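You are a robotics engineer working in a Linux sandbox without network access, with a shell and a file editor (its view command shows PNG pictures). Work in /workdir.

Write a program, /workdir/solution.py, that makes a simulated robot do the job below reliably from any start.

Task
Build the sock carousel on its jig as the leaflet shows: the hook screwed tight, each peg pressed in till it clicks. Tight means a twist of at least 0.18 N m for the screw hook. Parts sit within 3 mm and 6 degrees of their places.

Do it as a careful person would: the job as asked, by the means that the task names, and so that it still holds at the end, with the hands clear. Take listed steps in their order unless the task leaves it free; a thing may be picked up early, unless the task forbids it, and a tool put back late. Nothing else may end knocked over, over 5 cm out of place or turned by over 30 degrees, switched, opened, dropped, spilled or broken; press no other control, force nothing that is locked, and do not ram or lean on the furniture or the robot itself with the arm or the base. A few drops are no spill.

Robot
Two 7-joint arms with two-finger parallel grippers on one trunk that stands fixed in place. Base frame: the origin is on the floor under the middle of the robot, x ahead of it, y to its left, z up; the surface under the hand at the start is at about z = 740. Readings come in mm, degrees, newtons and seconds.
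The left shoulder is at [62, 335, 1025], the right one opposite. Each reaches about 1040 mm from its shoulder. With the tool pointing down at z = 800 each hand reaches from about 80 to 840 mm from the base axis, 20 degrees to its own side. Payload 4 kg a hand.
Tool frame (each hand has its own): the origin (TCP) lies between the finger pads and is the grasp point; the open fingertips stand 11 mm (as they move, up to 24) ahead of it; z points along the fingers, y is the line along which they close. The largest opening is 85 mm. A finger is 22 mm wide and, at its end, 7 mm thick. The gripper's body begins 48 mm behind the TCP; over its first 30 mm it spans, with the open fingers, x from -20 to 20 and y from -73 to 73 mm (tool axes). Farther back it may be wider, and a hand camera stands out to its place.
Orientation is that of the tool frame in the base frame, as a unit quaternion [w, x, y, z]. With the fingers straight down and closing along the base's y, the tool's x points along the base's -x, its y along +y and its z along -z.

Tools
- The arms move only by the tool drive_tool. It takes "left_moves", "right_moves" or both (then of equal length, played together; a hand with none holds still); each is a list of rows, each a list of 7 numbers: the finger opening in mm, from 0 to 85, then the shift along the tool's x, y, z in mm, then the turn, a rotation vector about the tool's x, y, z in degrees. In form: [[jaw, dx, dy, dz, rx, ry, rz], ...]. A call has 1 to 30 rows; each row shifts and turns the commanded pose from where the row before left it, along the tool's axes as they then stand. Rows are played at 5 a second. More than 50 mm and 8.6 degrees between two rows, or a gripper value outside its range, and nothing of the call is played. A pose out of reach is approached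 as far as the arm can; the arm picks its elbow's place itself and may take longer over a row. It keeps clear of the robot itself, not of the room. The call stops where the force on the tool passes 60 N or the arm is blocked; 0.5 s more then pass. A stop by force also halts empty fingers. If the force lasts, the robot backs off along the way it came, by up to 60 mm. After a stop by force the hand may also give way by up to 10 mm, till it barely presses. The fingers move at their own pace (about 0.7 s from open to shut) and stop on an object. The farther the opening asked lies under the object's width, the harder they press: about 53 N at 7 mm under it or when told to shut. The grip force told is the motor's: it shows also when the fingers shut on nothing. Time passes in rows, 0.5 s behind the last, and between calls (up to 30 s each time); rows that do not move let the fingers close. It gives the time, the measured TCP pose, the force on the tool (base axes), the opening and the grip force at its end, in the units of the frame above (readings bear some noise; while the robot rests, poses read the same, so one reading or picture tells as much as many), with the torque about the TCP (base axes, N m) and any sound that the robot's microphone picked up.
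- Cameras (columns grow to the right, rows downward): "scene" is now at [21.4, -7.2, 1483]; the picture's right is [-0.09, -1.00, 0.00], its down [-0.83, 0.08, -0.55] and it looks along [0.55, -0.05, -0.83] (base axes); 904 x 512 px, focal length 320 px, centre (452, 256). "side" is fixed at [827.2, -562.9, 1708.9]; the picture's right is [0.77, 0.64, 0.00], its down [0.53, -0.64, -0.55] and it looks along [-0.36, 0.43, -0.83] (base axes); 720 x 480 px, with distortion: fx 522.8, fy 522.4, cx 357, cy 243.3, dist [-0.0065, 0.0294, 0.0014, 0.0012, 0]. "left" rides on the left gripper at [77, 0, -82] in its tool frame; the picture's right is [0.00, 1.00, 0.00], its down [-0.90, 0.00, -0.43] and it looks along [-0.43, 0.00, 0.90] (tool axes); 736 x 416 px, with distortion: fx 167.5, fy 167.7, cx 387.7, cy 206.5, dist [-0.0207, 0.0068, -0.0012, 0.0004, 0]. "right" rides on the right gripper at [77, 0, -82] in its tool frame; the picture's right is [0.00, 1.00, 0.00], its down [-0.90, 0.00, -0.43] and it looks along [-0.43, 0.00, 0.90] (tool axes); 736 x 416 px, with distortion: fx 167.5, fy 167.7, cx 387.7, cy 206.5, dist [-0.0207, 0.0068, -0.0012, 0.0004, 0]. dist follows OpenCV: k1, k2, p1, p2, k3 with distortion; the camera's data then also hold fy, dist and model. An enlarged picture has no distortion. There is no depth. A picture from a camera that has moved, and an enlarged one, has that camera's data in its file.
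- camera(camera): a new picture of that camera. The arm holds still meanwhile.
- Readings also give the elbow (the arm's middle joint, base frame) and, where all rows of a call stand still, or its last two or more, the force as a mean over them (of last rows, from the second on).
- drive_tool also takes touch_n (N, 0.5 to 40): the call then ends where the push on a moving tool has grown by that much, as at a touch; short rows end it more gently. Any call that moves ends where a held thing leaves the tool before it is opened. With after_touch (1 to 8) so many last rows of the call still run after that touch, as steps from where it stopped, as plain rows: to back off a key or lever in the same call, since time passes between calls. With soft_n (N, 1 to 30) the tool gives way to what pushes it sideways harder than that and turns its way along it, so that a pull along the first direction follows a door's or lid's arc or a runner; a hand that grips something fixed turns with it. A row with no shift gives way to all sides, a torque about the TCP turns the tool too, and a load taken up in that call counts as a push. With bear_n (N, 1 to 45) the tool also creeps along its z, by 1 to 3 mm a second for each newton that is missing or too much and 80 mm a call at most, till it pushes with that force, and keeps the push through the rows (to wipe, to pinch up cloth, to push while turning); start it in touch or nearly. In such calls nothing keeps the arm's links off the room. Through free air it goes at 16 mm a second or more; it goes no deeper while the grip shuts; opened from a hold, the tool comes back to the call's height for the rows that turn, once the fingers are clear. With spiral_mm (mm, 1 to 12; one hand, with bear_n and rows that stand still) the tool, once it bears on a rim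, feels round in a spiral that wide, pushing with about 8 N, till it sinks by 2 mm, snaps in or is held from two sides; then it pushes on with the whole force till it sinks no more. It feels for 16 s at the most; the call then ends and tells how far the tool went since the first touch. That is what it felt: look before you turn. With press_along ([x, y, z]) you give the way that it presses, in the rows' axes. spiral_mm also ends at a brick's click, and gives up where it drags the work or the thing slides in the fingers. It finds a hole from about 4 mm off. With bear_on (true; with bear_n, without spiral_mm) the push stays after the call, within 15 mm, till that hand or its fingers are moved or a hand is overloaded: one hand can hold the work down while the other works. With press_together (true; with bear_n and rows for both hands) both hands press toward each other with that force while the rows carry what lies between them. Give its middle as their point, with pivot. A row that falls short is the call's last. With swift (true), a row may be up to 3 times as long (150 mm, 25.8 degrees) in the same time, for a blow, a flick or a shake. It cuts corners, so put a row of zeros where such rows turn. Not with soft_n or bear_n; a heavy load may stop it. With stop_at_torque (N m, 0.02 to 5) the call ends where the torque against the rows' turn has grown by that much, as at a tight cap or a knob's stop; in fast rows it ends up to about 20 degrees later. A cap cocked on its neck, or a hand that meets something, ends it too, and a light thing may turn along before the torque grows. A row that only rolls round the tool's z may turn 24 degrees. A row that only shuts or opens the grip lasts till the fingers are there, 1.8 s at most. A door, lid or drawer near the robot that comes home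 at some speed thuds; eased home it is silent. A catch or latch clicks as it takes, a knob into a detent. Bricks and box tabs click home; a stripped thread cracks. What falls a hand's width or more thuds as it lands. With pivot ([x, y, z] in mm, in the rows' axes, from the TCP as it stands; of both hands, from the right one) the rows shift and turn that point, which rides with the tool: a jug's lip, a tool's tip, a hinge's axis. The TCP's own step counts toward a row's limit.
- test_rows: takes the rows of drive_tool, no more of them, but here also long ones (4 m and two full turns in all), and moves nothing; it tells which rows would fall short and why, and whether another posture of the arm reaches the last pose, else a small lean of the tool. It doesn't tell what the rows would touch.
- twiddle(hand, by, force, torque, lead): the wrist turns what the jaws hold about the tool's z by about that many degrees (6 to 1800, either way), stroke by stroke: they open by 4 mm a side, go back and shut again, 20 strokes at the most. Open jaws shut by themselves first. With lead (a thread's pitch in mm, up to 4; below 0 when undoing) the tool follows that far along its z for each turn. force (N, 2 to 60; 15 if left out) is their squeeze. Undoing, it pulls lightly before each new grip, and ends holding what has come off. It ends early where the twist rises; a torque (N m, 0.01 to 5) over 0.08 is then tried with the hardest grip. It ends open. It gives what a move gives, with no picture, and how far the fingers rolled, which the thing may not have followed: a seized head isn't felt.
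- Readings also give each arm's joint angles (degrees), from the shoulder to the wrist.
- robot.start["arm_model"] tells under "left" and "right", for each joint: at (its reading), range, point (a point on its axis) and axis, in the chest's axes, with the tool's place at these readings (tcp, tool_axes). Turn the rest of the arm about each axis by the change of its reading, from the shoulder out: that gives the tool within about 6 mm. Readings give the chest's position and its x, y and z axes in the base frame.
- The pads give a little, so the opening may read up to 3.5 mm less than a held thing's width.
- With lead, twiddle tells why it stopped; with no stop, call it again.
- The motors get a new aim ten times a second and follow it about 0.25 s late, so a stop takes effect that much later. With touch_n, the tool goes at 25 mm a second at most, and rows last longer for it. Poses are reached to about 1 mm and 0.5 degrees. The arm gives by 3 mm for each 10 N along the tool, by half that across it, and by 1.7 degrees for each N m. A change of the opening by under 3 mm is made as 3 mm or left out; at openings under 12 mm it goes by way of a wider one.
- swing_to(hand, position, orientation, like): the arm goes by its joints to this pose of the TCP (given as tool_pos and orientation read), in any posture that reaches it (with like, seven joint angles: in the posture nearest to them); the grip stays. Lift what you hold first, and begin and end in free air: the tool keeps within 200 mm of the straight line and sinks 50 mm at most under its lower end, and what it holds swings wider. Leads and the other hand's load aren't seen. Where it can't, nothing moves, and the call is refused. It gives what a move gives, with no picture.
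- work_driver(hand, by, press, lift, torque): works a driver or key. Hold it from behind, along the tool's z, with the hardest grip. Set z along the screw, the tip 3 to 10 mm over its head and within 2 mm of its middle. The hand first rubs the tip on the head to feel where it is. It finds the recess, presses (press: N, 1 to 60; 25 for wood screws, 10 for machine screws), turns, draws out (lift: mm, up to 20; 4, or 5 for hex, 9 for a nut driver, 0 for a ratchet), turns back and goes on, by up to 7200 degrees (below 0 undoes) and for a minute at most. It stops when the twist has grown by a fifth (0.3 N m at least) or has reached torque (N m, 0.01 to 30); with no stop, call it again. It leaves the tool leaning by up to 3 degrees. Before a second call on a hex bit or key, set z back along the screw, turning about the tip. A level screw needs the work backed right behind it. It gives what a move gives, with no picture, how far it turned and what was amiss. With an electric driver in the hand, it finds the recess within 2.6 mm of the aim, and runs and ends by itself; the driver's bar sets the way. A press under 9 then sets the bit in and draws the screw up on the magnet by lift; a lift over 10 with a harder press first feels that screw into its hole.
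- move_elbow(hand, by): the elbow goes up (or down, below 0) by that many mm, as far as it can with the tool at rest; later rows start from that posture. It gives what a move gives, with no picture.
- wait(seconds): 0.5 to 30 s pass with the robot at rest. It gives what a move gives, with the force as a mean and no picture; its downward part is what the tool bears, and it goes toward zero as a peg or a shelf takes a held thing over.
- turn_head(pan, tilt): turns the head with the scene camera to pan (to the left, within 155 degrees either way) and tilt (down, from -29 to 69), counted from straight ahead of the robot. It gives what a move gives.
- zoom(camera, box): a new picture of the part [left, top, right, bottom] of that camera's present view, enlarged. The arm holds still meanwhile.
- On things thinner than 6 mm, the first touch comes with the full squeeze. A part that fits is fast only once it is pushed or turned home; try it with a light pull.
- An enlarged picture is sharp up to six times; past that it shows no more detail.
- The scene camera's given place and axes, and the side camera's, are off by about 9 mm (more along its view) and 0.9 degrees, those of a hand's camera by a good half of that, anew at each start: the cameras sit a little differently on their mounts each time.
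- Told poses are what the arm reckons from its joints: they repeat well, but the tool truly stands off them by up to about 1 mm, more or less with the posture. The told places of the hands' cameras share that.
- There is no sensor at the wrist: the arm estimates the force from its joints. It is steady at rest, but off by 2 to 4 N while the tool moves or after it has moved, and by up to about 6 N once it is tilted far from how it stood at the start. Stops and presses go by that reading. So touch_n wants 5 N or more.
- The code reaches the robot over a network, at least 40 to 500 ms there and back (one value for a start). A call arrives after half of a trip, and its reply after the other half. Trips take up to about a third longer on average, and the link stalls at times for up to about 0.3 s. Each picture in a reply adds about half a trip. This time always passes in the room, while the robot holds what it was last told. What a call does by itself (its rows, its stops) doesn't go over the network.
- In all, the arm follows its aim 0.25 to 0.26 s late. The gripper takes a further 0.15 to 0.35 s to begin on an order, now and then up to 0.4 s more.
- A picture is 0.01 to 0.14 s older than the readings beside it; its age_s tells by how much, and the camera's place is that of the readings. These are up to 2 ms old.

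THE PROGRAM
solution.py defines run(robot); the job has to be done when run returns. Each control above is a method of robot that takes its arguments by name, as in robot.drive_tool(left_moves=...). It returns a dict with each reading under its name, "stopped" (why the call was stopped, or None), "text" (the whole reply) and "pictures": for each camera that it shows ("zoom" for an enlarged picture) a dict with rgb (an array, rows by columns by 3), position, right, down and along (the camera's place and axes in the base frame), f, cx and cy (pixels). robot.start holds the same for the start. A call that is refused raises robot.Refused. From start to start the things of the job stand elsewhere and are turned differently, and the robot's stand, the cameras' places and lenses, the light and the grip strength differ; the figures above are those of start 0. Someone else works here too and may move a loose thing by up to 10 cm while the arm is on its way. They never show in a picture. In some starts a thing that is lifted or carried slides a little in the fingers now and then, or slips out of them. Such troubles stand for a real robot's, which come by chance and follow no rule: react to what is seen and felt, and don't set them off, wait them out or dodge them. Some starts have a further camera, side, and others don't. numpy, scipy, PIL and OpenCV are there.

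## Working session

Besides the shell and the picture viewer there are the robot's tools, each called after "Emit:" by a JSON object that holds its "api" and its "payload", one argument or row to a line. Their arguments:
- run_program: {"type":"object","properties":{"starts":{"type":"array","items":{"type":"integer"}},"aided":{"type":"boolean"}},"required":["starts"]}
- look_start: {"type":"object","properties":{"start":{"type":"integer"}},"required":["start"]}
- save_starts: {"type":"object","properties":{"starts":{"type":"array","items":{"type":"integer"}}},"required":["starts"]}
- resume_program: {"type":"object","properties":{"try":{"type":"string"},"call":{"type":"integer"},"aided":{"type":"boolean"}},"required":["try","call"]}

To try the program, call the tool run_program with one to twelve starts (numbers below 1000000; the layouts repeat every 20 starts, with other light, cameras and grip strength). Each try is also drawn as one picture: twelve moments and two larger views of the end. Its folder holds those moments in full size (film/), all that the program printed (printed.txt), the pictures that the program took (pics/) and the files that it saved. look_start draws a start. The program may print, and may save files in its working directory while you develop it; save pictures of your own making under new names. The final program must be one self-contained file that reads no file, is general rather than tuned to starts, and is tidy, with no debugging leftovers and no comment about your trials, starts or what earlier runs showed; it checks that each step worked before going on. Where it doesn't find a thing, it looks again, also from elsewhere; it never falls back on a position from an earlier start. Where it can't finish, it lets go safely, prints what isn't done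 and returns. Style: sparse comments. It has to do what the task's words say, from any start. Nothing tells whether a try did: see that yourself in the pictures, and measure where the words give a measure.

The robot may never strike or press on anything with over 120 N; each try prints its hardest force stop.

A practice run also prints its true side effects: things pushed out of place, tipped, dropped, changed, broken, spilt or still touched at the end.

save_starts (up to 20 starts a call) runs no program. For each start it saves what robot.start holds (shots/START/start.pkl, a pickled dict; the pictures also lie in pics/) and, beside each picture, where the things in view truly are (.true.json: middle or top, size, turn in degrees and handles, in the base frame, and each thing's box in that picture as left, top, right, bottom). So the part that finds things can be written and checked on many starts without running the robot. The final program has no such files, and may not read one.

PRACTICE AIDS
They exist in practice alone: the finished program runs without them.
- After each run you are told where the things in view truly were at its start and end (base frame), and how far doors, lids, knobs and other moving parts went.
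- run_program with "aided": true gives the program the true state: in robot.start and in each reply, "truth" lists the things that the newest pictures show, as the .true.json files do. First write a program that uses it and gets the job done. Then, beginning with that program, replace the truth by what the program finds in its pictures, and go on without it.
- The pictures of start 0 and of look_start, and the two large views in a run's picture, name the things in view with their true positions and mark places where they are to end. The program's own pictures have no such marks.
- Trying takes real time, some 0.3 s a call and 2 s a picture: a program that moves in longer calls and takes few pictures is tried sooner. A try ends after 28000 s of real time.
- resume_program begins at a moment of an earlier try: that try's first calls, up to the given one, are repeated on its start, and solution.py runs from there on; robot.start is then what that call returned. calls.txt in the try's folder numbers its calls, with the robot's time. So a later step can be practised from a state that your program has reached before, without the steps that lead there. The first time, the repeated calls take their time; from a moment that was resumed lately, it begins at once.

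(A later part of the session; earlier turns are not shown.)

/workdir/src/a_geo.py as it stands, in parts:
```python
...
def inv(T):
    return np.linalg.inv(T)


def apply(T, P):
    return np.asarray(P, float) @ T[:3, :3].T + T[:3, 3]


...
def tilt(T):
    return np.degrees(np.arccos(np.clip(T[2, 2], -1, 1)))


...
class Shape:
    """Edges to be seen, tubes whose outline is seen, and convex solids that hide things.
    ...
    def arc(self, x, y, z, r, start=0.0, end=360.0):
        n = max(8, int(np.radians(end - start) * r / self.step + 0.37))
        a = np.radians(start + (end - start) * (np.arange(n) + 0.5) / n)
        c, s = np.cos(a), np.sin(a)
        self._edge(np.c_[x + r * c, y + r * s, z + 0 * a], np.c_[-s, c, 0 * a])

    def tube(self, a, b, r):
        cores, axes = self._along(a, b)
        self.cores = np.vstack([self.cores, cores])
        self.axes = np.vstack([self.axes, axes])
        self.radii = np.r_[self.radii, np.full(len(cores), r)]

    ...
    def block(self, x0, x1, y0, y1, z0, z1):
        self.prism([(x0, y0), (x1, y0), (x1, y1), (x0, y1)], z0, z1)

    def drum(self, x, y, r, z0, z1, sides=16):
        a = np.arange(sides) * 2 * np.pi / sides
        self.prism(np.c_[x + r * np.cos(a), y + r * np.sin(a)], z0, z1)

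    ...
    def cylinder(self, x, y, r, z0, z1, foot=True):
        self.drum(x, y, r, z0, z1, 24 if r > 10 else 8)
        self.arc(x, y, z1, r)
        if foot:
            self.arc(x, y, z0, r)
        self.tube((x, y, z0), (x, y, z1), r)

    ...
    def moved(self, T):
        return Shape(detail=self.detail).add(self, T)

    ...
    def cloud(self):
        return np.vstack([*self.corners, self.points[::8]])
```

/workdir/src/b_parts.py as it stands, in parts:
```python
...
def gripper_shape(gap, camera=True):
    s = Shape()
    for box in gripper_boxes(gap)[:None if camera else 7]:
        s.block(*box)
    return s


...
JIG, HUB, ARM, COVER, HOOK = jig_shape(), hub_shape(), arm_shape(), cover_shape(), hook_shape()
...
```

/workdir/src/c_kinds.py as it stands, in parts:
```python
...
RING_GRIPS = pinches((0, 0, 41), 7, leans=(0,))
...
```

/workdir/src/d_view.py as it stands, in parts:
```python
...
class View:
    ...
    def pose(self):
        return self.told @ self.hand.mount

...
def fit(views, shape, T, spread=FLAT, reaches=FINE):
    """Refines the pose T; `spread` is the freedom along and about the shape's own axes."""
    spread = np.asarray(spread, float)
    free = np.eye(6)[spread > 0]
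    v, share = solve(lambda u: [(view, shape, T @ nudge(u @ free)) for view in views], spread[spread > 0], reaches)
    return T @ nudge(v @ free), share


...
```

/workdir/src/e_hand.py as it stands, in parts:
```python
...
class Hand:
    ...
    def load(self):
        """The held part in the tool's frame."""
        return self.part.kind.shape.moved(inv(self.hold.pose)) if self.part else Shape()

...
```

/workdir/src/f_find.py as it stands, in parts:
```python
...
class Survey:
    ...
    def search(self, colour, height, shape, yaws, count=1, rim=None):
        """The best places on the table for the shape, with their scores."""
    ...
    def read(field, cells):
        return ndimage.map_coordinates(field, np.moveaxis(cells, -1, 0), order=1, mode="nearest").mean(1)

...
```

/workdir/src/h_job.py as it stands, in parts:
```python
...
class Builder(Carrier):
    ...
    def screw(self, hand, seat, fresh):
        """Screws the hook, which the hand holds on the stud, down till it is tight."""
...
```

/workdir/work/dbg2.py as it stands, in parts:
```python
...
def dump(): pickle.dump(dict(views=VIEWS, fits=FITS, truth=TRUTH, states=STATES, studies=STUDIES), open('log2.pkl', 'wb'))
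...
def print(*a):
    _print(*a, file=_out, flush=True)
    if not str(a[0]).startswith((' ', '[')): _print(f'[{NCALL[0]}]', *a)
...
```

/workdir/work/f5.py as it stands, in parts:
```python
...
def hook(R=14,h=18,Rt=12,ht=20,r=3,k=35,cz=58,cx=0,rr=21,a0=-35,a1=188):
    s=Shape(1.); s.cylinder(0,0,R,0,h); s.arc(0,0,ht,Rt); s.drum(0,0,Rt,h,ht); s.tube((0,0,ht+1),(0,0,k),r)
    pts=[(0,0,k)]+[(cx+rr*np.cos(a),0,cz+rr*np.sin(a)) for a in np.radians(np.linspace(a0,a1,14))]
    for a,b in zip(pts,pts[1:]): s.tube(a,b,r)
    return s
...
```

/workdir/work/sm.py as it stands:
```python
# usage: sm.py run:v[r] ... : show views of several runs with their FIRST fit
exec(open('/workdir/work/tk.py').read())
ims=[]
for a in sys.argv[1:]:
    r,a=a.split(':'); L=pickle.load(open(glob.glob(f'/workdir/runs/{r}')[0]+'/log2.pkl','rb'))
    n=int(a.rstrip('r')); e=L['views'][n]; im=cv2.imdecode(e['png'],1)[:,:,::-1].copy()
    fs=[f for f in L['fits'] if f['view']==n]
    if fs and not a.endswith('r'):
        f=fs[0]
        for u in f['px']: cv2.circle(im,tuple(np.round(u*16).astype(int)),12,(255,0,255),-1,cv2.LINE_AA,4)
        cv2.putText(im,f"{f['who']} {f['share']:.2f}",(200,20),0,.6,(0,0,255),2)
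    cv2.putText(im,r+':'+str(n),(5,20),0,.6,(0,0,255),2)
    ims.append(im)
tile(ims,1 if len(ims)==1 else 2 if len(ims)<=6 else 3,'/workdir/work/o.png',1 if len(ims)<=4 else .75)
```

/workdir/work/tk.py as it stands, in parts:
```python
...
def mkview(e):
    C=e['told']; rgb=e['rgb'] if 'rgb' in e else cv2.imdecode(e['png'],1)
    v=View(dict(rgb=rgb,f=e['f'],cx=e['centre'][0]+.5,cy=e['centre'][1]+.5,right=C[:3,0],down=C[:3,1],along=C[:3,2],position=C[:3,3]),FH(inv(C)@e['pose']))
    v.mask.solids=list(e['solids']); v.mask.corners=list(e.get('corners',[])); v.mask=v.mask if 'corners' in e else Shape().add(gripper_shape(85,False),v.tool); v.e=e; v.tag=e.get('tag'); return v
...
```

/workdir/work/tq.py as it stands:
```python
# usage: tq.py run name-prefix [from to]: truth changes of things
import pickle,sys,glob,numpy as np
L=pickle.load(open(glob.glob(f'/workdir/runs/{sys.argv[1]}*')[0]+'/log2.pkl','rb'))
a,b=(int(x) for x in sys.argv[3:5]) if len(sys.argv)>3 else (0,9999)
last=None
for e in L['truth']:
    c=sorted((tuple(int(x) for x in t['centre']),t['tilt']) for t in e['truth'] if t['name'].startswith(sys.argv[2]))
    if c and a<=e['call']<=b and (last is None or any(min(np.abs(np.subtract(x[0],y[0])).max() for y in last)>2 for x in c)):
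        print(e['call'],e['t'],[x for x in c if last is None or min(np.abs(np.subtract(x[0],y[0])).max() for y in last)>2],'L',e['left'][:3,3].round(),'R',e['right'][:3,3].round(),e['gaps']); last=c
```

```bash
cd /workdir; python work/sm.py 034_start44:129r 034_start44:131r 034_start40:150r 034_start48:97r; python - <<'E'
import pickle
for r,a,b in (('48',353,392),('40',700,772),('47',237,330)):
    L=pickle.load(open(f'runs/034_start{r}/log2.pkl','rb'))
    print(r,[(i,e['call'],e['side'][0]) for i,e in enumerate(L['views']) if a<=e['call']<=b])
E
grep -v "review\|sight\|check_held" runs/034_start40/trace.txt | awk '/^\[53[0-9]\]/,/^\[94[0-9]\]/' | cut -c1-230 | head -50; grep -v "review\|sight\|check_held" runs/034_start47/trace.txt | awk '/^\[23[0-9]\]/,/^\[51[0-9]\]/' | cut -c1-230 | head -40
```

```text
48 [(91, 356, 'l'), (92, 359, 'l'), (93, 364, 'r'), (94, 367, 'r'), (95, 372, 'l'), (96, 375, 'l'), (97, 378, 'l'), (98, 381, 'l'), (99, 384, 'l'), (100, 387, 'l'), (101, 390, 'l')]
40 [(170, 702, 'l'), (171, 705, 'l'), (172, 706, 'l'), (173, 714, 'l'), (174, 717, 'l'), (175, 735, 'r'), (176, 738, 'r'), (177, 741, 'r'), (178, 744, 'r'), (179, 745, 'r'), (180, 754, 'r'), (181, 759, 'l')]
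47 [(64, 247, 'l'), (65, 250, 'l'), (66, 255, 'r'), (67, 258, 'r'), (68, 263, 'l'), (69, 266, 'l'), (70, 269, 'l'), (71, 272, 'l'), (72, 275, 'l'), (73, 278, 'l'), (74, 281, 'l'), (75, 286, 'r'), (76, 289, 'r'), (77, 292, 'r'), (78, 295, 'r'), (79, 298, 'r'), (80, 301, 'r'), (81, 306, 'l'), (82, 309, 'l'), (83, 312, 'l'), (84, 315, 'l'), (85, 318, 'l'), (86, 321, 'l'), (87, 324, 'l')]
[530] t816.9 insert left red peg#10 
SABOTAGE red peg row 2/14 from [ 508.5 -123.6  913.6]
      TRUTH [532] left red hanging peg in hand [ 0.9  -0.05 50.6 ] -> [-10.35   7.64 178.63] at [564.0, -11.0, 758.0] tilt 87 gap 39.7
      [532] t820.8 left [577.1 -12.7 936.6] F[0.9, -1.1, -1.1] gap 40 heard thud  None
Trying again: the red peg has slipped in or out of the left hand.
[540] t833.3 survey 
    DDDDDDDD.......
  traces#5 red [[555.0, -123.0, 754.0], [567.0, 1.0, 772.0]]
  study#6 red peg v133.. spot [ 555. -123.  754.] score 0.81 mid [ 547.53 -119.92  744.54] tilt 87 true ([547.0, -120.0, 746.0], 87) 12s
  study#7 red peg v140.. spot [567.   1. 772.] score 0.42 mid [564.43 -10.42 758.36] tilt 84 true ([564.0, -11.0, 758.0], 87) 11s
  traces#8 red [[568.0, -0.0, 770.0], [555.0, -124.0, 752.0]]
  study#9 red peg v151.. spot [568.  -0. 770.] score 0.82 mid [564.66 -10.45 756.23] tilt 87 true ([564.0, -11.0, 758.0], 87) 10s
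  study#10 red peg v158.. spot [ 555. -124.  752.] score 0.78 mid [ 547.43 -120.03  744.34] tilt 87 true ([547.0, -120.0, 746.0], 87) 9s
    [('red peg', 572, 11, 757, 87), ('red peg', 566, -133, 745, 87)] yyyryrr missing []
[679] t1023.3 grasp 
    pick right red peg [ 553.  -123.   769.2] gap 19.2 lean 1 posture [535.  43. -56.]
[688] t1050.2 pass_on right red peg#10
    v169 pass_on [ 1.14  0.08 -2.43] rv[ 0.02  1.11 -0.2 ] 0.85 x 0.57
[702] t1071.8 insert left red peg#10 
    v172 locate [-0.14  1.16  0.  ] rv[-0.    0.   -0.43] 0.86 x 0.90
    miss [-0.74  0.7  -0.6 ] F [ 0.7 -0.7  0.1] posture [632.  66. -10.]
    v173 inspect [ 0.15 -0.18  1.14] rv[-1.4   0.17  1.17] 0.93 x 0.43
[714] t1091.5 press 
    v174 locate [0.03 1.19 0.  ] rv[-0.    0.   -0.61] 0.83 x 0.76
      [727] t1104.1 left [577.8 -12.7 871.7] F[-4.5, 0.3, 20.3] gap 0 heard snap  None
[730] t1108.1 grasp 
    pick right red peg [ 413.7 -234.   840.4] gap 13.9 lean 0 posture [ 388.   36. -102.]
[741] t1122.6 insert right red peg#8 
    v179 locate [-0.03  0.54  0.  ] rv[ 0.   -0.   -0.42] 0.91 x 0.87
    miss [ 0.41 -0.45  2.71] F [-0.2 -2.4  4.5] posture [615.  66. -96.]
    v180 inspect [0.11 0.03 1.24] rv[ 1.86  0.38 -1.46] 0.92 x 0.45
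[754] t1144.7 press 
    v181 locate [0.18 1.39 0.  ] rv[ 0.   -0.   -0.45] 0.99 x 0.78
      [769] t1164.5 left [448.9 112.3 871.6] F[-2.9, -0.6, 28.3] gap 0 heard snap  None
[772] t1168.4 grasp 
Trying again: no red peg is seen where a hand can get at it.
[779] t1181.7 survey 
    DDDDDDDDD.D....
  traces#11 red [[566.0, -1.0, 773.0]]
  study#12 red peg v193.. spot [566.  -1. 773.] score 0.45 mid [564.62 -10.42 756.26] tilt 85 true ([564.0, -11.0, 758.0], 87) 14s
  traces#13 red [[566.0, -4.0, 771.0]]
  study#14 red peg v204.. spot [566.  -4. 771.] score 0.47 mid [564.96 -10.8  756.1 ] tilt 86 true ([564.0, -11.0, 758.0], 87) 14s
    [('red peg', 572, 11, 758, 86)] yyyyr missing []
[876] t1313.3 grasp 
Trying again: no red peg is seen where a hand can get at it.
[881] t1340.3 survey 
    DDDDDDDDD.D....
  traces#15 red [[566.0, -1.0, 774.0]]
  study#16 red peg v222.. spot [566.  -1. 774.] score 0.48 mid [564.46 -10.89 756.37] tilt 88 true ([564.0, -11.0, 758.0], 87) 24s
    [('red peg', 572, 11, 757, 88)] yyyyr missing []
[233] t326.5 insert right cover#5 
SABOTAGE cover row 7/12 from [ 532.4 -218.   821.6]
      TRUTH [235] right hub cover in hand [-0.88 -1.4  16.61] -> [ 45.18  40.42 133.68] at [397.0, 52.0, 757.0] tilt 180 gap 83.2
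Trying again: the cover has slipped in or out of the right hand.
[244] t345.7 survey 
    DDDDD..........
  traces#0 white [[927.0, -184.0, 778.0], [397.0, 51.0, 774.0]]
  study#1 cover v75.. spot [ 927. -184.  778.] score 0.00 mid [ 983.   -167.68  776.23] tilt 114 true ([397.0, 52.0, 757.0], 180) 8s
  study#2 cover v81.. spot [397.  51. 774.] score 0.88 mid [396.79  51.67 757.74] tilt 180 true ([397.0, 52.0, 757.0], 180) 9s
    [('hook', 190, -196, 754, 96), ('cover', 397, 52, 753, 0)] yyrryryr missing []
[324] t452.8 extract cover left 
Trying again: the cover didn't come out.
[336] t498.7 survey 
    DDDDD..........
  traces#3 white [[926.0, -189.0, 779.0], [397.0, 54.0, 773.0]]
  study#4 cover v99.. spot [ 926. -189.  779.] score 0.00 mid [ 986.68 -167.11  769.2 ] tilt 13 true ([398.0, 58.0, 757.0], 180) 8s
  swing right [32.9, 37.5, 93.2, 97.0, -37.4, 86.1, 33.7] -> [-28.1, 14.3, -7.4, 95.0, 1.8, 70.8, -9.7] None
  study#5 cover v105.. spot [397.  54. 773.] score 0.82 mid [397.75  58.36 757.96] tilt 1 true ([398.0, 58.0, 757.0], 180) 8s
    [('hook', 191, -197, 754, 96), ('cover', 398, 58, 753, 1)] yyrryryr missing []
[417] t614.5 extract cover left 
Trying again: the cover didn't come out.
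[429] t658.9 survey 
    DDDDD..........
  traces#6 white [[928.0, -183.0, 777.0], [401.0, 60.0, 773.0]]
  study#7 cover v123.. spot [ 928. -183.  777.] score 0.00 mid [ 983.93 -164.61  768.76] tilt 13 true None 9s
  study#8 cover v129.. spot [401.  60. 773.] score 0.80 mid [398.96  65.31 757.81] tilt 0 true None 11s
    [('hook', 188, -195, 754, 96), ('cover', 399, 65, 753, 0)] yyrryryr missing []
[509] t768.1 grasp 
Trying again: no cover is seen where a hand can get at it.
[514] t800.1 survey 
```

View /workdir/work/o.png

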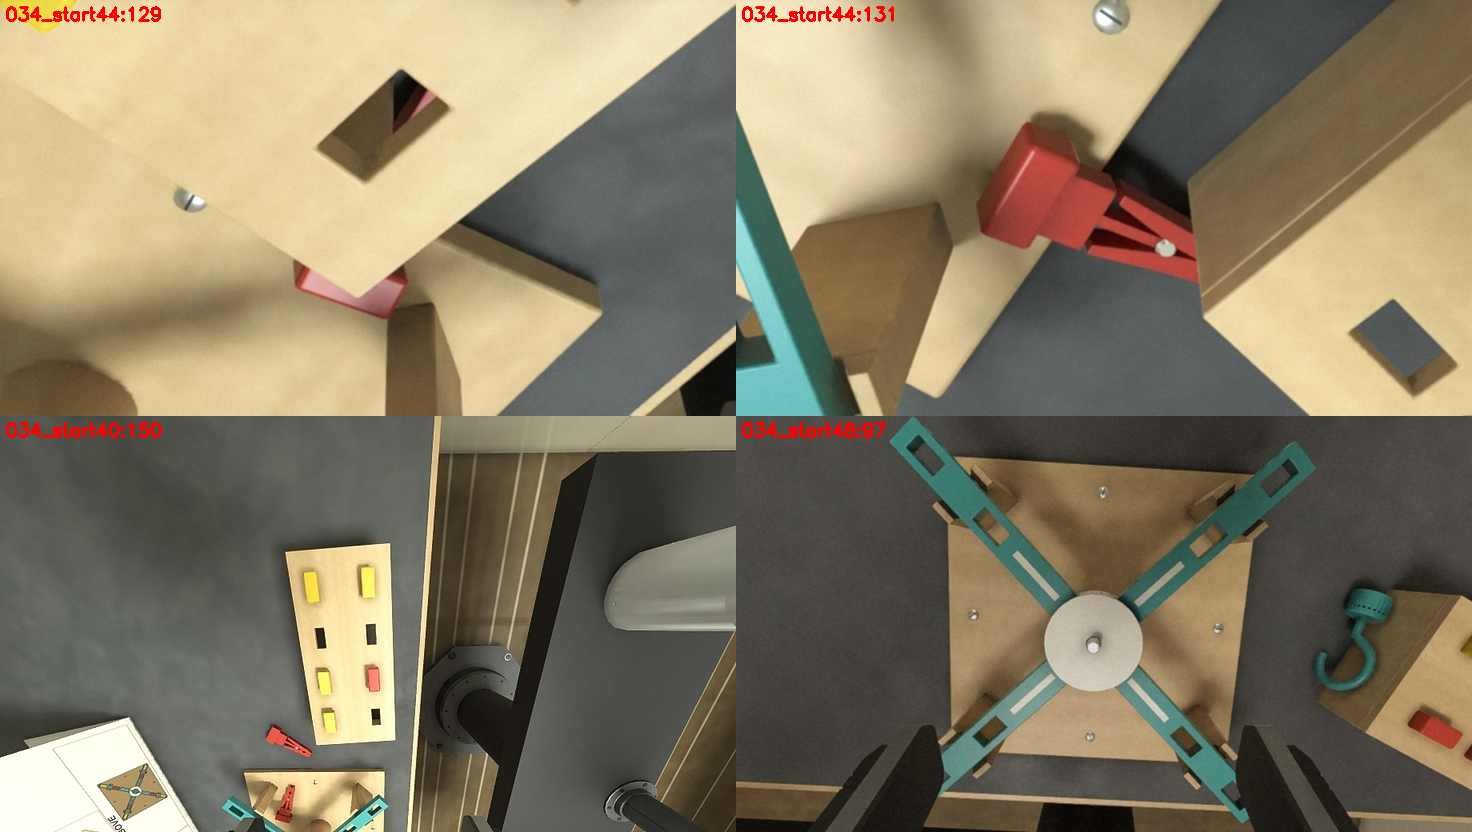

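```bash
cd /workdir; python work/tq.py 034_start42 "" 230 385 | cut -c1-330 | head -20; cat work/t31.py; ls runs/034_start42/film | head -20; python - <<'E'
import pickle
L=pickle.load(open(f'runs/034_start42/log2.pkl','rb'))
print([(i,e['call'],e['side'][0]) for i,e in enumerate(L['views']) if 236<=e['call']<=385])
E
```

```text
230 390.6 [((303, -111, 828), 0), ((303, 10, 828), 0), ((334, -297, 787), 0), ((338, -347, 787), 0), ((341, -397, 787), 0), ((345, -447, 787), 0), ((363, -54, 897), 0), ((364, -51, 839), 0), ((364, -50, 833), 0), ((369, -370, 775), 0), ((393, -293, 787), 0), ((397, -342, 787), 0), ((401, -392, 787), 0), ((405, -442, 787), 0), ((
231 392.7 [((391, -156, 760), 83)] L [363. -54. 922.] R [ 427. -478. 1022.] (62.0, 49.6)
232 395.8 [((388, -157, 756), 87)] L [363. -53. 915.] R [ 427. -478. 1022.] (62.0, 49.6)
253 430.8 [((757, -110, 873), 0)] L [ 430.  480. 1020.] R [ 481.  -79. 1080.] (85.2, 85.2)
256 435.1 [((369, -370, 775), 0)] L [ 430.  480. 1020.] R [ 479. -380. 1079.] (85.2, 85.2)
268 451.8 [((757, -110, 873), 0)] L [ 430.  480. 1020.] R [418.   4. 959.] (85.2, 85.2)
271 455.0 [((369, -370, 775), 0)] L [ 430.  480. 1020.] R [362. -20. 979.] (85.2, 85.2)
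288 489.0 [((388, -156, 814), 87)] L [ 396. -184.  842.] R [ 429. -481. 1018.] (20.0, 85.2)
291 497.6 [((384, -121, 763), 97)] L [403. 276. 836.] R [ 429. -481. 1018.] (44.4, 85.2)
309 526.0 [((757, -110, 873), 0)] L [ 429.  479. 1020.] R [ 482.  -81. 1080.] (85.2, 85.2)
312 530.2 [((369, -370, 775), 0)] L [ 429.  479. 1020.] R [ 480. -378. 1081.] (85.2, 85.2)
324 547.3 [((757, -110, 873), 0)] L [ 429.  479. 1020.] R [419.   3. 959.] (85.2, 85.2)
327 551.3 [((369, -370, 775), 0)] L [ 429.  479. 1020.] R [363. -18. 979.] (85.2, 85.2)
363 620.0 [((384, -122, 822), 97), ((425, -110, 835), 10)] L [ 429.  479. 1019.] R [ 395. -163.  849.] (85.2, 28.0)
366 623.9 [((296, 18, 829), 3), ((299, -107, 831), 13), ((322, -5, 757), 0), ((355, -42, 837), 13), ((396, 166, 890), 64), ((421, 14, 831), 13), ((489, -30, 757), 171), ((757, -110, 873), 0)] L [ 429.  479. 1020.] R [396. 116. 888.] (85.2, 28.0)
377 642.5 [((369, -370, 775), 0)] L [401. 186. 900.] R [ 427. -481. 1022.] (6.4, 50.4)
380 647.0 [((363, -51, 913), 1)] L [363. -50. 938.] R [ 427. -480. 1022.] (6.4, 50.4)
385 653.3 [((362, -51, 953), 1)] L [362. -50. 979.] R [ 427. -480. 1022.] (6.4, 50.4)
import sys,time; sys.path.insert(0,'work')
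from tk import *
from multiprocessing import Pool
class FR:
    def __init__(s,k): s.start=pickle.load(open(f'shots/{k}/start.pkl','rb'))
W=pickle.load(open('work/worlds.pkl','rb'))
def world(s,upto):
    job=Builder(FR(s)); job.jig,job.rest,job.leaflet,parts=W[s]
    for h in job.hands: h.jig=job.jig
    for x in job.seats[:upto]: x.filled=x.done=True
    pegs=[p for p in parts if 'peg' in p[0]]
    job.loose=[Part(KINDS[p[0].split()[0]],p[1]) for p in sorted(pegs,key=lambda p:p[0])[max(upto-7,0)+1:]]
    return job
def sample(job,rng,kind):
    room=job.room(job.hands[0])
    while True:
        u=rng.random(); c=job.rest[:2,3]*u+job.jig[:2,3]*(1-u)+rng.normal(0,85,2)
        if kind.shape is PEG: lie=shift(0,0,6.6)@turn(x=(87,-87)[rng.integers(2)]); mid=apply(lie,(0,0,-23)); lie=shift(-mid[0],-mid[1])@lie
        else: lie=kind.lies[rng.integers(len(kind.lies))].pose
        q=apply(inv(job.jig@turn(z=45)),(*c,TABLE)); z=12 if np.abs(q[:2]).max()<120 else 0
        T=shift(*c,TABLE+z)@turn(z=rng.uniform(0,360))@lie
        if c[0]>job.jig[0,3]-190 and room.clearance(apply(shift(z=.8)@T,kind.shape.cloud)).min()>-.3: return Part(kind,T),z
def one(a):
    s,i=a; rng=np.random.default_rng(s*1000+i); kind=KINDS[sys.argv[1]]
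    job=world(s,int(rng.integers(7,15)) if kind.shape is PEG else {'hub':0,'arm':3,'cover':5,'hook':6}[kind.name])
    part,z=sample(job,rng,kind); job.loose.append(part); t=time.time()
    take=easiest(job.takes(part)); t=time.time()-t; extra=None
    if take is None: t=time.time(); extra=way_in(job.hands,part,job.room(job.hands[0],part)) is not None; t=time.time()-t
    return s,i,z,take is not None,t,apply(inv(job.jig),part.middle)[:2],part.middle[:2]-job.jig[:2,3],extra,take and (take.grip.width,round(tilt(take.tool@FLIP)))
if __name__=='__main__':
    with Pool(2) as p: R=p.map(one,[(s,i) for s in range(20) for i in range(int(sys.argv[2]))])
    import collections
    for z in (0,12):
        r=[x for x in R if x[2]==z]; print('z',z,len(r),'ok',np.mean([x[3] for x in r]).round(2),'time',np.max([x[4] for x in r]).round(1),'shove',collections.Counter(x[7] for x in r if not x[3]))
    print(collections.Counter(x[8] for x in R))
    pickle.dump(R,open('work/t31.pkl','wb'))
    im=np.full((700,900,3),255,np.uint8)
    for x in R: cv2.circle(im,(int(300-x[6][1]),int(350-x[6][0])),4,(0,160,0) if x[3] else (255,0,0) if x[7] else (0,0,255),-1)
    cv2.rectangle(im,(180,230),(420,470),(0,0,0)); cv2.imwrite('work/o.png',im)
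00_0s.png
01_38s.png
02_96s.png
03_138s.png
04_199s.png
05_319s.png
06_444s.png
07_685s.png
08_803s.png
09_942s.png
10_1161s.png
11_1313s.png
[(64, 246, 'l'), (65, 249, 'l'), (66, 254, 'r'), (67, 257, 'r'), (68, 260, 'r'), (69, 263, 'r'), (70, 266, 'r'), (71, 269, 'r'), (72, 272, 'r'), (73, 275, 'r'), (74, 278, 'r'), (75, 283, 'l'), (76, 286, 'l'), (77, 289, 'l'), (78, 302, 'l'), (79, 305, 'l'), (80, 310, 'r'), (81, 313, 'r'), (82, 316, 'r'), (83, 319, 'r'), (84, 322, 'r'), (85, 325, 'r'), (86, 328, 'r'), (87, 331, 'r'), (88, 334, 'r'), (89, 337, 'r'), (90, 340, 'r'), (91, 343, 'r'), (92, 346, 'r'), (93, 349, 'r'), (94, 352, 'r'), (95, 355, 'r'), (96, 358, 'r'), (97, 361, 'r'), (98, 364, 'r'), (99, 369, 'r'), (100, 370, 'l'), (101, 378, 'l'), (102, 381, 'l'), (103, 382, 'l')]
```

```bash
cd /workdir; awk '/^\[19[0-9]\]/,/^\[24[0-9]\]/' runs/034_start42/trace.txt | grep -v " sight " | cut -c1-200 | head -40;  python work/tq.py 034_start42 "screw" 190 236 | cut -c1-330 | head -20; grep -h -A7 "insert .* hook" runs/034_start{16,21,40,49}/trace.txt | grep -v "locate\|check_held" | cut -c1-200
```

```text
[195] t321.9 grasp 
    pick right hook [ 545.9 -417.6  768.7] gap 26.8 lean 0 posture [494.  39. -93.]
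    v58 check_held [-0.07  0.05 -0.42] rv[0.04 0.37 0.45] 0.93 x 0.55
[206] t342.0 pass_on right hook#6
    v59 check_held [ 0.14  0.09 -0.15] rv[ 0.25  0.11 -0.16] 0.93 x 0.47
    v60 pass_on [0.14 1.91 2.38] rv[1.07 0.29 2.16] 0.81 x 0.77
    v61 check_held [ 1.51  0.09 -0.13] rv[-0.01 -0.17  0.54] 0.94 x 0.77
[220] t370.1 insert left hook#6 
    v62 check_held [ 0.8  -0.02 -1.54] rv[-0.08 -0.31 -0.3 ] 0.91 x 0.80
    v63 locate [ 0.13 -1.73  0.  ] rv[ 0.  0. -0.] 0.97 x 0.76
      [228] t385.4 left [363.5 -53.7 922.6] F[-0.2, 0.1, 1.2] gap 6 heard None  touch
    miss [ 0.33 -0.68 13.54] F [-0.2  0.1  1.2] posture [534.  61. 118.]
[228] t385.4 screw left hook#6 
      twist 213 [363.  -54.  922.6] F[-1.8  1.6 14.3] Tz 0.11 j7 48.4 gap 6.4 elbow [413.9, 254.0, 1239.0]
      [231] t392.7 left [362.9 -53.8 922.5] F[-0.6, -0.5, 0.9] gap 62 heard thud  None
Trying again: the hook has slipped in or out of the left hand.
[243] t416.9 survey 
190 312.1 [((539, -449, 751), 97)] L [364. -47. 895.] R [ 431. -478. 1020.] (56.8, 42.0)
205 342.0 [((540, -449, 811), 97)] L [ 431.  480. 1021.] R [ 546. -418.  829.] (80.8, 26.8)
208 350.5 [((399, 258, 848), 49)] L [ 431.  480. 1021.] R [400. 223. 836.] (80.8, 26.8)
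222 376.1 [((360, -51, 913), 1)] L [360. -52. 939.] R [ 427. -478. 1022.] (6.4, 49.6)
225 379.3 [((362, -52, 910), 1)] L [362. -52. 936.] R [ 427. -478. 1022.] (6.4, 49.6)
226 380.8 [((364, -53, 899), 1)] L [364. -53. 925.] R [ 427. -478. 1022.] (6.4, 49.6)
231 392.7 [((391, -156, 760), 83)] L [363. -54. 922.] R [ 427. -478. 1022.] (62.0, 49.6)
232 395.8 [((388, -157, 756), 87)] L [363. -53. 915.] R [ 427. -478. 1022.] (62.0, 49.6)
[215] t302.4 insert left hook#6 
      [223] t313.6 left [511.8  47.9 922. ] F[1.6, 0.2, 1.4] gap 6 heard None  touch
    miss [-0.33  0.24 12.72] F [1.6 0.2 1.4] posture [573.  65. 118.]
[223] t313.6 screw left hook#6 
      twist 213 [512.1  48.8 917. ] F[0.3 3.3 6.7] Tz 0.09 j7 59.9 gap 6.3 elbow [398.0, 335.0, 1276.1]
      twist 180 [513.1  50.1 913.4] F[3.9 2.3 1.4] Tz 0.14 j7 109.0 gap 6.9 elbow [243.0, 144.0, 1355.0]
--
[215] t322.5 insert left hook#6 
      [224] t337.9 left [412.7   0.5 918.2] F[0.7, 0.0, 1.9] gap 6 heard None  touch
    miss [ 0.47 -0.27  9.66] F [0.7 0.  1.9] posture [526.  60. 129.]
[224] t337.9 screw left hook#6 
      twist 224 [412.7   0.1 917.2] F[ 0.4  0.7 13.3] Tz 0.05 j7 50.4 gap 6.5 elbow [404.9, 309.8, 1264.8]
      twist 180 [412.5   0.5 910.3] F[ 2.1 -2.9  0.9] Tz 0.07 j7 101.0 gap 6.8 elbow [204.2, 169.9, 1386.0]
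--
[214] t301.9 insert left hook#6 
      [223] t315.5 left [512.1  49.1 918.4] F[0.5, -1.1, -0.8] gap 6 heard None  touch
    miss [-0.76  0.52  9.62] F [ 0.5 -1.1 -0.8] posture [571.  65. 118.]
[223] t315.5 screw left hook#6 
      twist 214 [513.5  49.3 917.5] F[ 0.8  2.9 10.4] Tz 0.1 j7 58.9 gap 6.5 elbow [405.0, 339.0, 1266.1]
      twist 180 [512.4  48.9 910. ] F[-0.4  0.9 -1.3] Tz 0.05 j7 107.1 gap 6.8 elbow [247.9, 150.8, 1355.9]
--
[215] t311.0 insert left hook#6 
      [225] t328.2 left [462.   50.3 917.6] F[-0.4, -1.8, 2.9] gap 6 heard None  touch
    miss [ 0.63 -0.09  9.23] F [-0.4 -1.8  2.9] posture [531.  60. 121.]
[225] t328.2 screw left hook#6 
      twist 217 [462.5  49.8 916.5] F[-1.1  2.2 13.2] Tz 0.07 j7 54.7 gap 6.4 elbow [392.1, 347.2, 1283.0]
      twist 180 [462.6  50.5 909.3] F[1.7 0.1 2.2] Tz 0.07 j7 105.4 gap 6.9 elbow [222.9, 173.2, 1380.1]
```

```bash
cd /workdir; cat > work/t35.py <<'E'
import re,glob,numpy as np
np.set_printoptions(precision=1,suppress=True,linewidth=200)
def vec(s): return np.array([float(x) for x in s.split()])
for f in sorted(glob.glob('runs/*/trace.txt')):
    t=open(f).read()
    m=re.search(r'insert (\w+) hook#6 *\n(.*?)\[\d+\] t\S+ screw.*?\n(.*?)(inspect|Trying)',t,re.S)
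    if not m: continue
    a,b=m[2],m[3]
    ch=re.findall(r'check_held \[(.*?)\] rv\[(.*?)\] (\S+)',a); lo=re.findall(r'locate \[(.*?)\] rv\[.*?\] (\S+)',a); to=re.findall(r't\S+ \w+ \[(.*?)\] F.*touch',a); mi=re.findall(r'miss \[(.*?)\]',a)
    tw=re.findall(r'twist \d+ \[(.*?)\]',b)
    if not(to and mi and lo and ch): continue
    end=np.mean([vec(x) for x in tw[1:5]],0) if len(tw)>4 else np.full(3,np.nan)
    print(f[5:-10].ljust(12),m[1][0],len(to),'err',(vec(to[-1])-end)[:2],'miss',vec(mi[-1]),'loc',vec(lo[-1][0])[:2],lo[-1][1],'held',vec(ch[-1][0]),vec(ch[-1][1]),ch[-1][2])
E
python work/t35.py | tail -62
```

```text
032_start10  r 1 err [-0.3 -0.2] miss [ 0.2 -0.5  9.7] loc [0.1 0.2] 0.86 held [ 0.4  0.  -1.1] [0.  0.1 0.1] 0.94
032_start12  r 1 err [-0.5  0.1] miss [0.7 0.3 9.7] loc [-0.3 -0.4] 0.96 held [ 0.5 -0.1 -1.1] [-0.1  0.1  0.2] 0.94
032_start13  l 1 err [0.  0.2] miss [-0.1  0.2  9.3] loc [-0.3  0.6] 0.91 held [ 0.8 -0.  -1.1] [-0.1 -0.4  0. ] 0.90
032_start15  r 1 err [-1.2  0.7] miss [-0.1 -0.1  9.2] loc [-0.6  0.1] 0.91 held [ 0.3 -0.  -0.5] [ 0.1 -0.1  0.2] 0.86
032_start4   l 1 err [-0.  -0.4] miss [-0.1 -0.2  8.7] loc [ 0.6 -0.7] 0.90 held [ 0.7  0.1 -0.9] [-0.1 -0.4 -0.1] 0.90
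032_start7   r 1 err [-2.1  1.4] miss [-0.1  0.9  9.3] loc [0.1 0.1] 0.95 held [ 0.4  0.  -0.9] [ 0.  -0.   0.1] 0.92
032_start9   l 1 err [-1.9 -1.4] miss [-0.4  0.4  9. ] loc [-0.5  0. ] 0.96 held [ 0.7 -0.1 -1.5] [-0.1 -0.2 -0.2] 0.84
033_start0   l 1 err [0.2 0.1] miss [ 0.1  0.1 10.2] loc [-0.2 -0.6] 0.99 held [ 0.3  0.  -0.6] [-0.  -0.1  0.1] 0.89
033_start11  l 1 err [1.5 2.2] miss [-0.4 -0.1 10.3] loc [0.8 0.1] 0.94 held [ 0.8 -0.  -1.2] [ 0.  -0.4 -0.1] 0.87
033_start14  l 1 err [-0.1  0.2] miss [-0.5  0.2 10.5] loc [ 1.  -0.4] 0.95 held [ 0.7  0.1 -2. ] [-0.1  0.   0. ] 0.80
033_start16  l 1 err [0.3 0.6] miss [-0.1  0.3  8.9] loc [0.9 0. ] 0.93 held [ 1.   0.  -1.8] [-0.1 -0.3 -0.1] 0.82
033_start17  r 1 err [-1.6  1.8] miss [-0.3  0.1  8.7] loc [1.  1.1] 0.90 held [ 0.6  0.  -1. ] [ 0.1 -0.2 -0. ] 0.86
033_start18  l 1 err [ 0.2 -0.5] miss [ 0.3  0.5 13.3] loc [-0.5 -0.8] 0.97 held [ 0.1  0.1 -0.9] [ 0.   0.3 -0. ] 0.90
033_start19  l 1 err [-0.2 -0.2] miss [-0.3  0.  10.3] loc [ 0.4 -0.2] 0.96 held [ 0.7 -0.  -0.9] [-0.  -0.4 -0.1] 0.89
033_start21  l 1 err [-2.9 -3. ] miss [-0.4 -0.4 13.3] loc [-1.5  0.4] 0.97 held [ 0.5 -0.  -1.5] [-0.1  0.   0. ] 0.87
033_start22  l 1 err [0.2 0.1] miss [0.2 0.5 8.7] loc [ 0.5 -0.4] 0.86 held [ 0.8  0.  -0.9] [-0.1 -0.4 -0.2] 0.91
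033_start23  l 1 err [1.5 2. ] miss [-1.  -0.6 11.5] loc [ 1.2 -0.5] 0.94 held [ 0.6 -0.  -1.3] [-0.1 -0.1 -0.1] 0.88
033_start32  r 1 err [-0.3  0.3] miss [0.4 0.2 8.7] loc [-0.2  0.9] 0.90 held [ 0.9 -0.2 -1.7] [-0.1 -0.2 -0.5] 0.96
033_start5   r 1 err [-0.8  0.8] miss [0.5 0.1 9.2] loc [-0.5 -0.3] 0.89 held [ 0.4  0.  -0.7] [ 0.1 -0.1  0.1] 0.87
034_start16  l 1 err [-1.4 -2.1] miss [-0.3  0.2 12.7] loc [-0.8 -0.7] 0.99 held [ 0.4 -0.  -1.2] [-0.1  0.1 -0. ] 0.86
034_start19  l 1 err [ 0.5 -0.4] miss [ 0.3  0.1 13.9] loc [ 0.7 -1. ] 0.94 held [ 1.1 -0.  -1.1] [-0.  -0.8  0.1] 0.87
034_start21  l 1 err [0.1 0.1] miss [ 0.5 -0.3  9.7] loc [0.8 0.8] 0.92 held [ 0.6  0.1 -1.2] [-0.1 -0.1 -0.1] 0.87
034_start23  r 1 err [0.  0.4] miss [ 0.2 -0.   9. ] loc [ 0.2 -0. ] 0.94 held [ 0.3 -0.  -0.3] [ 0.1 -0.4  0.1] 0.82
034_start32  r 1 err [-1.   1.4] miss [0.5 0.5 9.9] loc [-0.6 -0.1] 0.88 held [ 0.7  0.  -1.1] [ 0.1 -0.2  0.1] 0.92
034_start40  l 1 err [-0.5  0.1] miss [-0.8  0.5  9.6] loc [-0.1  0.1] 0.97 held [ 0.6 -0.  -0.9] [-0.  -0.2  0.1] 0.84
034_start42  l 1 err [nan nan] miss [ 0.3 -0.7 13.5] loc [ 0.1 -1.7] 0.97 held [ 0.8 -0.  -1.5] [-0.1 -0.3 -0.3] 0.91
034_start44  l 1 err [ 0.2 -1.3] miss [ 0.3 -0.2  9.9] loc [0.8 0. ] 0.93 held [ 0.8 -0.1 -1.6] [-0.1 -0.2 -0.1] 0.83
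034_start46  r 1 err [ 5.  -3.1] miss [0.  0.  8.7] loc [-0.  -0.5] 0.99 held [ 1.6 -0.  -1.7] [0.2 3.5 0.1] 0.89
034_start49  l 1 err [-0.4 -0. ] miss [ 0.6 -0.1  9.2] loc [-0.7  1.3] 0.96 held [ 0.3 -0.1 -1.1] [-0.   0.  -0.1] 0.88
```

```bash
cd /workdir; cat > work/t36.py <<'E'
exec(open('/workdir/work/tk.py').read())
import re
D=[]
for run in sorted(glob.glob('runs/03[2-4]*')):
    t=open(run+'/trace.txt').read()
    m=re.search(r'insert (\w+) hook#6 *\n *v(\d+) check_held',t)
    if not m: continue
    L=pickle.load(open(run+'/log2.pkl','rb')); n=int(m[2]); e=L['views'][n]
    f=[f for f in L['fits'] if f['view']==n][0]
    tr=[x for x in e['truth'] if x['name'].startswith('screw')][0]
    st=L['states'][max(k for k in L['states'] if k<=e['call'])]; H=st['hands'][m[1]=='right']
    mi=float(re.search(r'miss \[(.*?)\]',t[m.end():])[1].split()[2])
    D.append(dict(run=run,e=e,T0=f['T0'],T=f['T'],hold=H['hold'],side=m[1],true=tr,miss=mi,jig=H['jig'],hub=[x for x in L['views'][n+1]['truth'] if x['name'].startswith('carousel hub')]))
pickle.dump(D,open('work/hook.pkl','wb'))
for d in D:
    v=mkview(d['e']); v.mask=gripper_shape(d['e']['gap'],False).moved(v.tool)
    if d['hold'] is None: continue
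    P=v.tool@inv(d['hold'][0]); held=HOOK.moved(inv(d['hold'][0])); T=v.tool
    for k in range(8): T,s=fit([v],held,T,(1.5,.7,4,1,4,2))
    mid=(HOOK.cloud.min(0)+HOOK.cloud.max(0))/2
    q=lambda X: apply(inv(v.tool),apply(X@inv(d['hold'][0]),mid))
    print(d['run'][5:].ljust(12),d['side'][0],'miss',d['miss'],'start',q(v.tool),'one',q(d['T']),'conv',q(T),round(s,2),'true',apply(inv(v.tool),np.array(d['true']['centre'])),d['true']['size'])
print(mid, RING_GRIPS[0].pose[:3,3])
E
python work/t36.py
```

```text
032_start12  r miss 9.74 start [ 0.31 -0.09 24.76] one [ 0.8  -0.11 23.63] conv [ 1.16 -0.21 23.05] 0.93 true [-0.12 -0.16 23.74] [48.0, 28.0, 82.0]
032_start13  l miss 9.28 start [ 0.64  0.08 24.35] one [ 1.23  0.11 23.25] conv [ 1.68  0.07 22.56] 0.92 true [-0.49 -0.44 24.54] [48.0, 28.0, 82.0]
032_start15  r miss 9.25 start [ 0.04 -0.06 25.19] one [ 0.32 -0.1  24.65] conv [ 0.64 -0.13 24.16] 0.86 true [-0.15 -0.21 24.37] [48.0, 28.0, 82.0]
032_start4   l miss 8.66 start [ 0.59 -0.18 25.01] one [ 1.12 -0.08 24.13] conv [ 1.65 -0.08 23.4 ] 0.9 true [-0.63 -0.45 24.74] [48.0, 28.0, 82.0]
032_start7   r miss 9.26 start [ 0.13 -0.04 26.26] one [ 0.5  -0.04 25.41] conv [ 0.93 -0.06 24.61] 0.92 true [-0.32 -0.21 24.92] [48.0, 28.0, 82.0]
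032_start9   l miss 9.0 start [ 1.31 -0.1  24.39] one [ 1.93 -0.14 22.9 ] conv [ 2.56 -0.24 21.87] 0.85 true [ 0.88  1.06 24.6 ] [48.0, 28.0, 82.0]
033_start0   l miss 10.22 start [ 0.42  0.11 23.55] one [ 0.72  0.13 22.95] conv [ 0.96  0.1  22.67] 0.88 true [-2.   -0.92 25.8 ] [48.0, 28.0, 82.0]
033_start11  l miss 10.31 start [ 0.45 -0.04 23.54] one [ 1.05 -0.07 22.38] conv [ 2.12 -0.16 22.75] 0.83 true [-1.16 -0.46 24.83] [48.0, 28.0, 82.0]
033_start14  l miss 10.5 start [ 0.31  0.03 24.07] one [ 1.06  0.13 22.02] conv [ 1.66  0.1  21.14] 0.81 true [-0.6  -0.26 24.17] [48.0, 28.0, 82.0]
033_start16  l miss 8.88 start [ 0.74 -0.03 25.05] one [ 1.61  0.02 23.25] conv [ 2.38 -0.01 22.12] 0.83 true [ 0.42  0.32 24.49] [48.0, 28.0, 82.0]
033_start17  r miss 8.73 start [ 0.33  0.05 26.1 ] one [ 0.82  0.05 25.13] conv [ 1.29  0.08 24.44] 0.86 true [ 0.35 -1.06 25.04] [48.0, 28.0, 82.0]
033_start18  l miss 13.3 start [ 0.48 -0.08 22.77] one [ 0.66 -0.03 21.91] conv [ 0.84  0.01 21.63] 0.9 true [-2.3  -0.44 23.81] [48.0, 28.0, 82.0]
033_start19  l miss 10.29 start [ 0.42  0.06 22.69] one [ 0.97  0.06 21.77] conv [ 1.35  0.04 21.28] 0.89 true [-1.19  0.8  22.95] [48.0, 28.0, 82.0]
033_start21  l miss 13.35 start [ 0.7  -0.16 24.66] one [ 1.22 -0.13 23.16] conv [ 1.7  -0.18 22.49] 0.85 true [-0.87 -0.43 24.38] [48.0, 28.0, 82.0]
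033_start22  l miss 8.72 start [ 0.29  0.17 25.75] one [ 0.84  0.22 24.81] conv [ 1.42  0.21 23.97] 0.91 true [-0.77  0.62 25.53] [48.0, 28.0, 82.0]
033_start23  l miss 11.49 start [ 0.   -0.11 24.26] one [ 0.59 -0.06 22.96] conv [ 1.3  -0.1  21.94] 0.87 true [-0.52  0.58 24.31] [48.0, 28.0, 82.0]
033_start5   r miss 9.21 start [ 0.54 -0.24 25.94] one [ 0.9  -0.23 25.27] conv [ 1.27 -0.22 24.6 ] 0.87 true [ 0.06 -0.36 24.39] [48.0, 28.0, 82.0]
034_start16  l miss 12.72 start [-0.02 -0.16 24.37] one [ 0.43 -0.15 23.17] conv [ 0.84 -0.16 22.55] 0.86 true [-1.25  0.21 24.47] [48.0, 28.0, 82.0]
034_start19  l miss 13.88 start [ 0.98  0.08 23.07] one [ 1.75  0.07 21.94] conv [ 2.3   0.06 21.19] 0.88 true [-0.6   0.08 23.23] [48.0, 28.0, 82.0]
034_start21  l miss 9.66 start [ 0.15  0.03 24.35] one [ 0.68  0.11 23.16] conv [ 1.1   0.13 22.59] 0.88 true [-1.3  -0.72 25.43] [48.0, 28.0, 82.0]
034_start23  r miss 9.01 start [ 0.21 -0.08 25.92] one [ 0.32 -0.12 25.61] conv [ 0.65 -0.12 25.08] 0.84 true [-0.26 -0.41 25.43] [48.0, 28.0, 82.0]
034_start32  r miss 9.87 start [ 0.86 -0.05 25.85] one [ 1.4  -0.08 24.78] conv [ 1.92 -0.07 23.87] 0.93 true [ 0.5   0.94 24.33] [48.0, 28.0, 82.0]
034_start40  l miss 9.62 start [ 0.89  0.   24.86] one [ 1.39 -0.01 23.98] conv [ 1.85 -0.03 23.37] 0.83 true [-0.26 -0.32 25.06] [48.0, 28.0, 82.0]
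034_start42  l miss 13.54 start [ 1.44  0.1  24.94] one [ 2.11  0.1  23.41] conv [ 2.66  0.08 22.6 ] 0.89 true [ 0.6  -0.09 25.62] [48.0, 28.0, 82.0]
034_start44  l miss 9.91 start [ 1.17 -0.28 24.83] one [ 1.86 -0.33 23.25] conv [ 2.46 -0.44 22.33] 0.79 true [-1.07  0.41 24.9 ] [48.0, 28.0, 82.0]
034_start49  l miss 9.23 start [ 0.39 -0.2  23.54] one [ 0.75 -0.25 22.45] conv [ 1.08 -0.29 22.02] 0.89 true [-2.23  0.42 24.9 ] [48.0, 28.0, 82.0]
[-0.01  0.   40.13] [ 0.   0.  65.2]
```

```bash
cd /workdir; cat > work/t37.py <<'E'
exec(open('/workdir/work/tk.py').read())
import re
D=pickle.load(open('work/hook.pkl','rb'))
if 'cover' not in D[0]:
    for d in D:
        L=pickle.load(open(d['run']+'/log2.pkl','rb')); n=[i for i,e in enumerate(L['views']) if e['call']==d['e']['call']][0]
        d['cover']=[f for f in L['fits'] if f['view']==n+1][0]['T']; d['e2']=L['views'][n+1]
    pickle.dump(D,open('work/hook.pkl','wb'))
def hook(R=20.3,r=3.3,N=14.2,H=17.5,Z=58,top=12.1):
    s = Shape(1.2, 0.35)
    s.cylinder(0, 0, N, 0, H)
    s.drum(0, 0, 12, H, H+1.7)
    s.arc(0, 0, H+1.7, top)
    s.drum(0, 0, 2.5, 19, 34, 6)
    path = [(0, 0, 20.5), (0, 0, 34)]
    path += [(R * np.cos(a), 0, Z + R * np.sin(a)) for a in np.radians(np.linspace(-44, 188, 14))]
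    for a, b in zip(path, path[1:]): s.tube(a, b, r)
    for x, _, z in path[1:]: s.block(x - 2.2, x + 2.2, -2.2, 2.2, z - 2.2, z + 2.2)
    return s
def test(name,shape,spread=(1.5,.7,4,1,4,2),n=3,show=False):
    R=[]
    for d in D:
        if d['hold'] is None: continue
        v=mkview(d['e']); v.mask=gripper_shape(d['e']['gap'],False).moved(v.tool)
        held=shape.moved(inv(d['hold'][0])); T=v.tool; s=0
        for k in range(n): T,s=fit([v],held,T,spread)
        P=T@inv(d['hold'][0]); hub=np.array(d['hub'][0]['centre'])
        est=P[:3,3]-d['cover'][:3,3]; tru=np.array(d['true']['centre'])-41*P[:3,2]-hub+[0,0,-1.2]
        err=v.tool[:3,:3].T@(est-tru); R.append([d['side']=='left',*err,s,tilt(P),d['miss']])
        if show: print(d['run'],d['side'][0],err,round(tilt(P),1),d['true']['tilt'],d['miss'])
    R=np.array(R)
    print(name.ljust(22),*[f"{'RL'[k]} mean {R[R[:,0]==k,1:5].mean(0)} sd {R[R[:,0]==k,1:4].std(0)}" for k in (0,1)])
if __name__=='__main__':
    test('start',hook(),n=0); test('one',hook(),n=1,show=True); test('conv',hook())
    test('N14.4',hook(N=14.4)); test('N14.6',hook(N=14.6)); test('R',hook(R=20.6)); test('r',hook(r=3.5)); test('H',hook(H=18))
    test('tight x',hook(),(.1,.7,4,1,4,2)); test('no tilt',hook(),(1.5,.7,4,1,.1,2))
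E
python work/t37.py
```

```text
start                  R mean [-0.21  0.03 -0.66  0.  ] sd [0.34 0.5  0.39] L mean [ 1.17 -0.14 -0.66  0.  ] sd [0.79 0.69 0.65]
runs/032_start12 r [ 0.98  0.64 -2.04] 0.4 2 9.74
runs/032_start13 l [ 1.04  0.92 -1.97] 0.5 1 9.28
runs/032_start15 r [-0.12 -0.13 -1.29] 0.2 1 9.25
runs/032_start4 l [ 1.61 -0.69 -1.15] 0.3 1 8.66
runs/032_start7 r [ 0.33 -0.51 -1.73] 0.3 1 9.26
runs/032_start9 l [ 1.8  -0.07 -2.12] 0.3 1 9.0
runs/033_start0 l [ 2.38 -0.37 -3.04] 0.7 1 10.22
runs/033_start11 l [ 1.2   0.04 -2.61] 0.6 1 10.31
runs/033_start14 l [ 1.21  0.38 -2.39] 0.4 1 10.5
runs/033_start16 l [ 0.6   0.28 -1.74] 0.9 1 8.88
runs/033_start17 r [-0.04 -0.79 -1.5 ] 0.2 1 8.73
runs/033_start18 l [ 2.98  0.29 -2.2 ] 0.5 2 13.3
runs/033_start19 l [ 1.8  -0.87 -2.47] 0.3 1 10.29
runs/033_start21 l [ 2.77  1.37 -1.17] 0.2 1 13.35
runs/033_start22 l [ 1.7  -0.75 -1.16] 0.5 1 8.72
runs/033_start23 l [ 0.37 -1.01 -1.07] 0.3 1 11.49
runs/033_start5 r [-0.07  0.57 -0.76] 0.2 1 9.21
runs/034_start16 l [ 2.82 -0.13 -1.7 ] 0.3 1 12.72
runs/034_start19 l [ 2.07 -0.84 -1.86] 1.1 0 13.88
runs/034_start21 l [ 1.59  0.75 -2.23] 0.3 1 9.66
runs/034_start23 r [ 0.01  0.01 -1.6 ] 0.4 1 9.01
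runs/034_start32 r [ 0.19  0.3  -1.38] 0.4 1 9.87
runs/034_start40 l [ 1.27  0.02 -1.55] 0.4 1 9.62
runs/034_start42 l [ 2.23 -1.09 -2.02] 0.3 1 13.54
runs/034_start44 l [ 2.15 -0.92 -1.86] 0.0 1 9.91
runs/034_start49 l [ 1.8   0.35 -1.99] 0.3 2 9.23
one                    R mean [ 0.18  0.01 -1.47  0.88] sd [0.36 0.49 0.37] L mean [ 1.76 -0.12 -1.91  0.86] sd [0.7  0.69 0.52]
conv                   R mean [ 0.48  0.01 -1.96  0.89] sd [0.38 0.49 0.4 ] L mean [ 2.14 -0.14 -2.44  0.87] sd [0.63 0.7  0.46]
N14.4                  R mean [-0.16  0.01 -0.41  0.88] sd [0.41 0.49 0.36] L mean [ 1.51 -0.11 -0.92  0.86] sd [0.7  0.7  0.38]
N14.6                  R mean [-0.69 -0.    1.16  0.87] sd [0.47 0.51 0.49] L mean [ 0.98 -0.09  0.92  0.84] sd [0.84 0.71 0.49]
R                      R mean [ 0.45  0.   -1.92  0.89] sd [0.36 0.48 0.39] L mean [ 2.09 -0.14 -2.37  0.87] sd [0.63 0.7  0.47]
r                      R mean [ 0.37  0.11 -1.81  0.88] sd [0.39 0.51 0.49] L mean [ 1.69 -0.14 -1.77  0.87] sd [0.85 0.66 0.78]
H                      R mean [ 0.73  0.   -1.68  0.89] sd [0.36 0.48 0.39] L mean [ 2.38 -0.13 -2.16  0.87] sd [0.63 0.69 0.51]
tight x                R mean [-0.16  0.01 -0.91  0.88] sd [0.37 0.49 0.43] L mean [ 1.28 -0.11 -1.3   0.87] sd [0.81 0.69 0.66]
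no tilt                R mean [ 0.29  0.01 -1.81  0.88] sd [0.44 0.49 0.46] L mean [ 1.86 -0.14 -2.34  0.86] sd [0.71 0.69 0.47]
```

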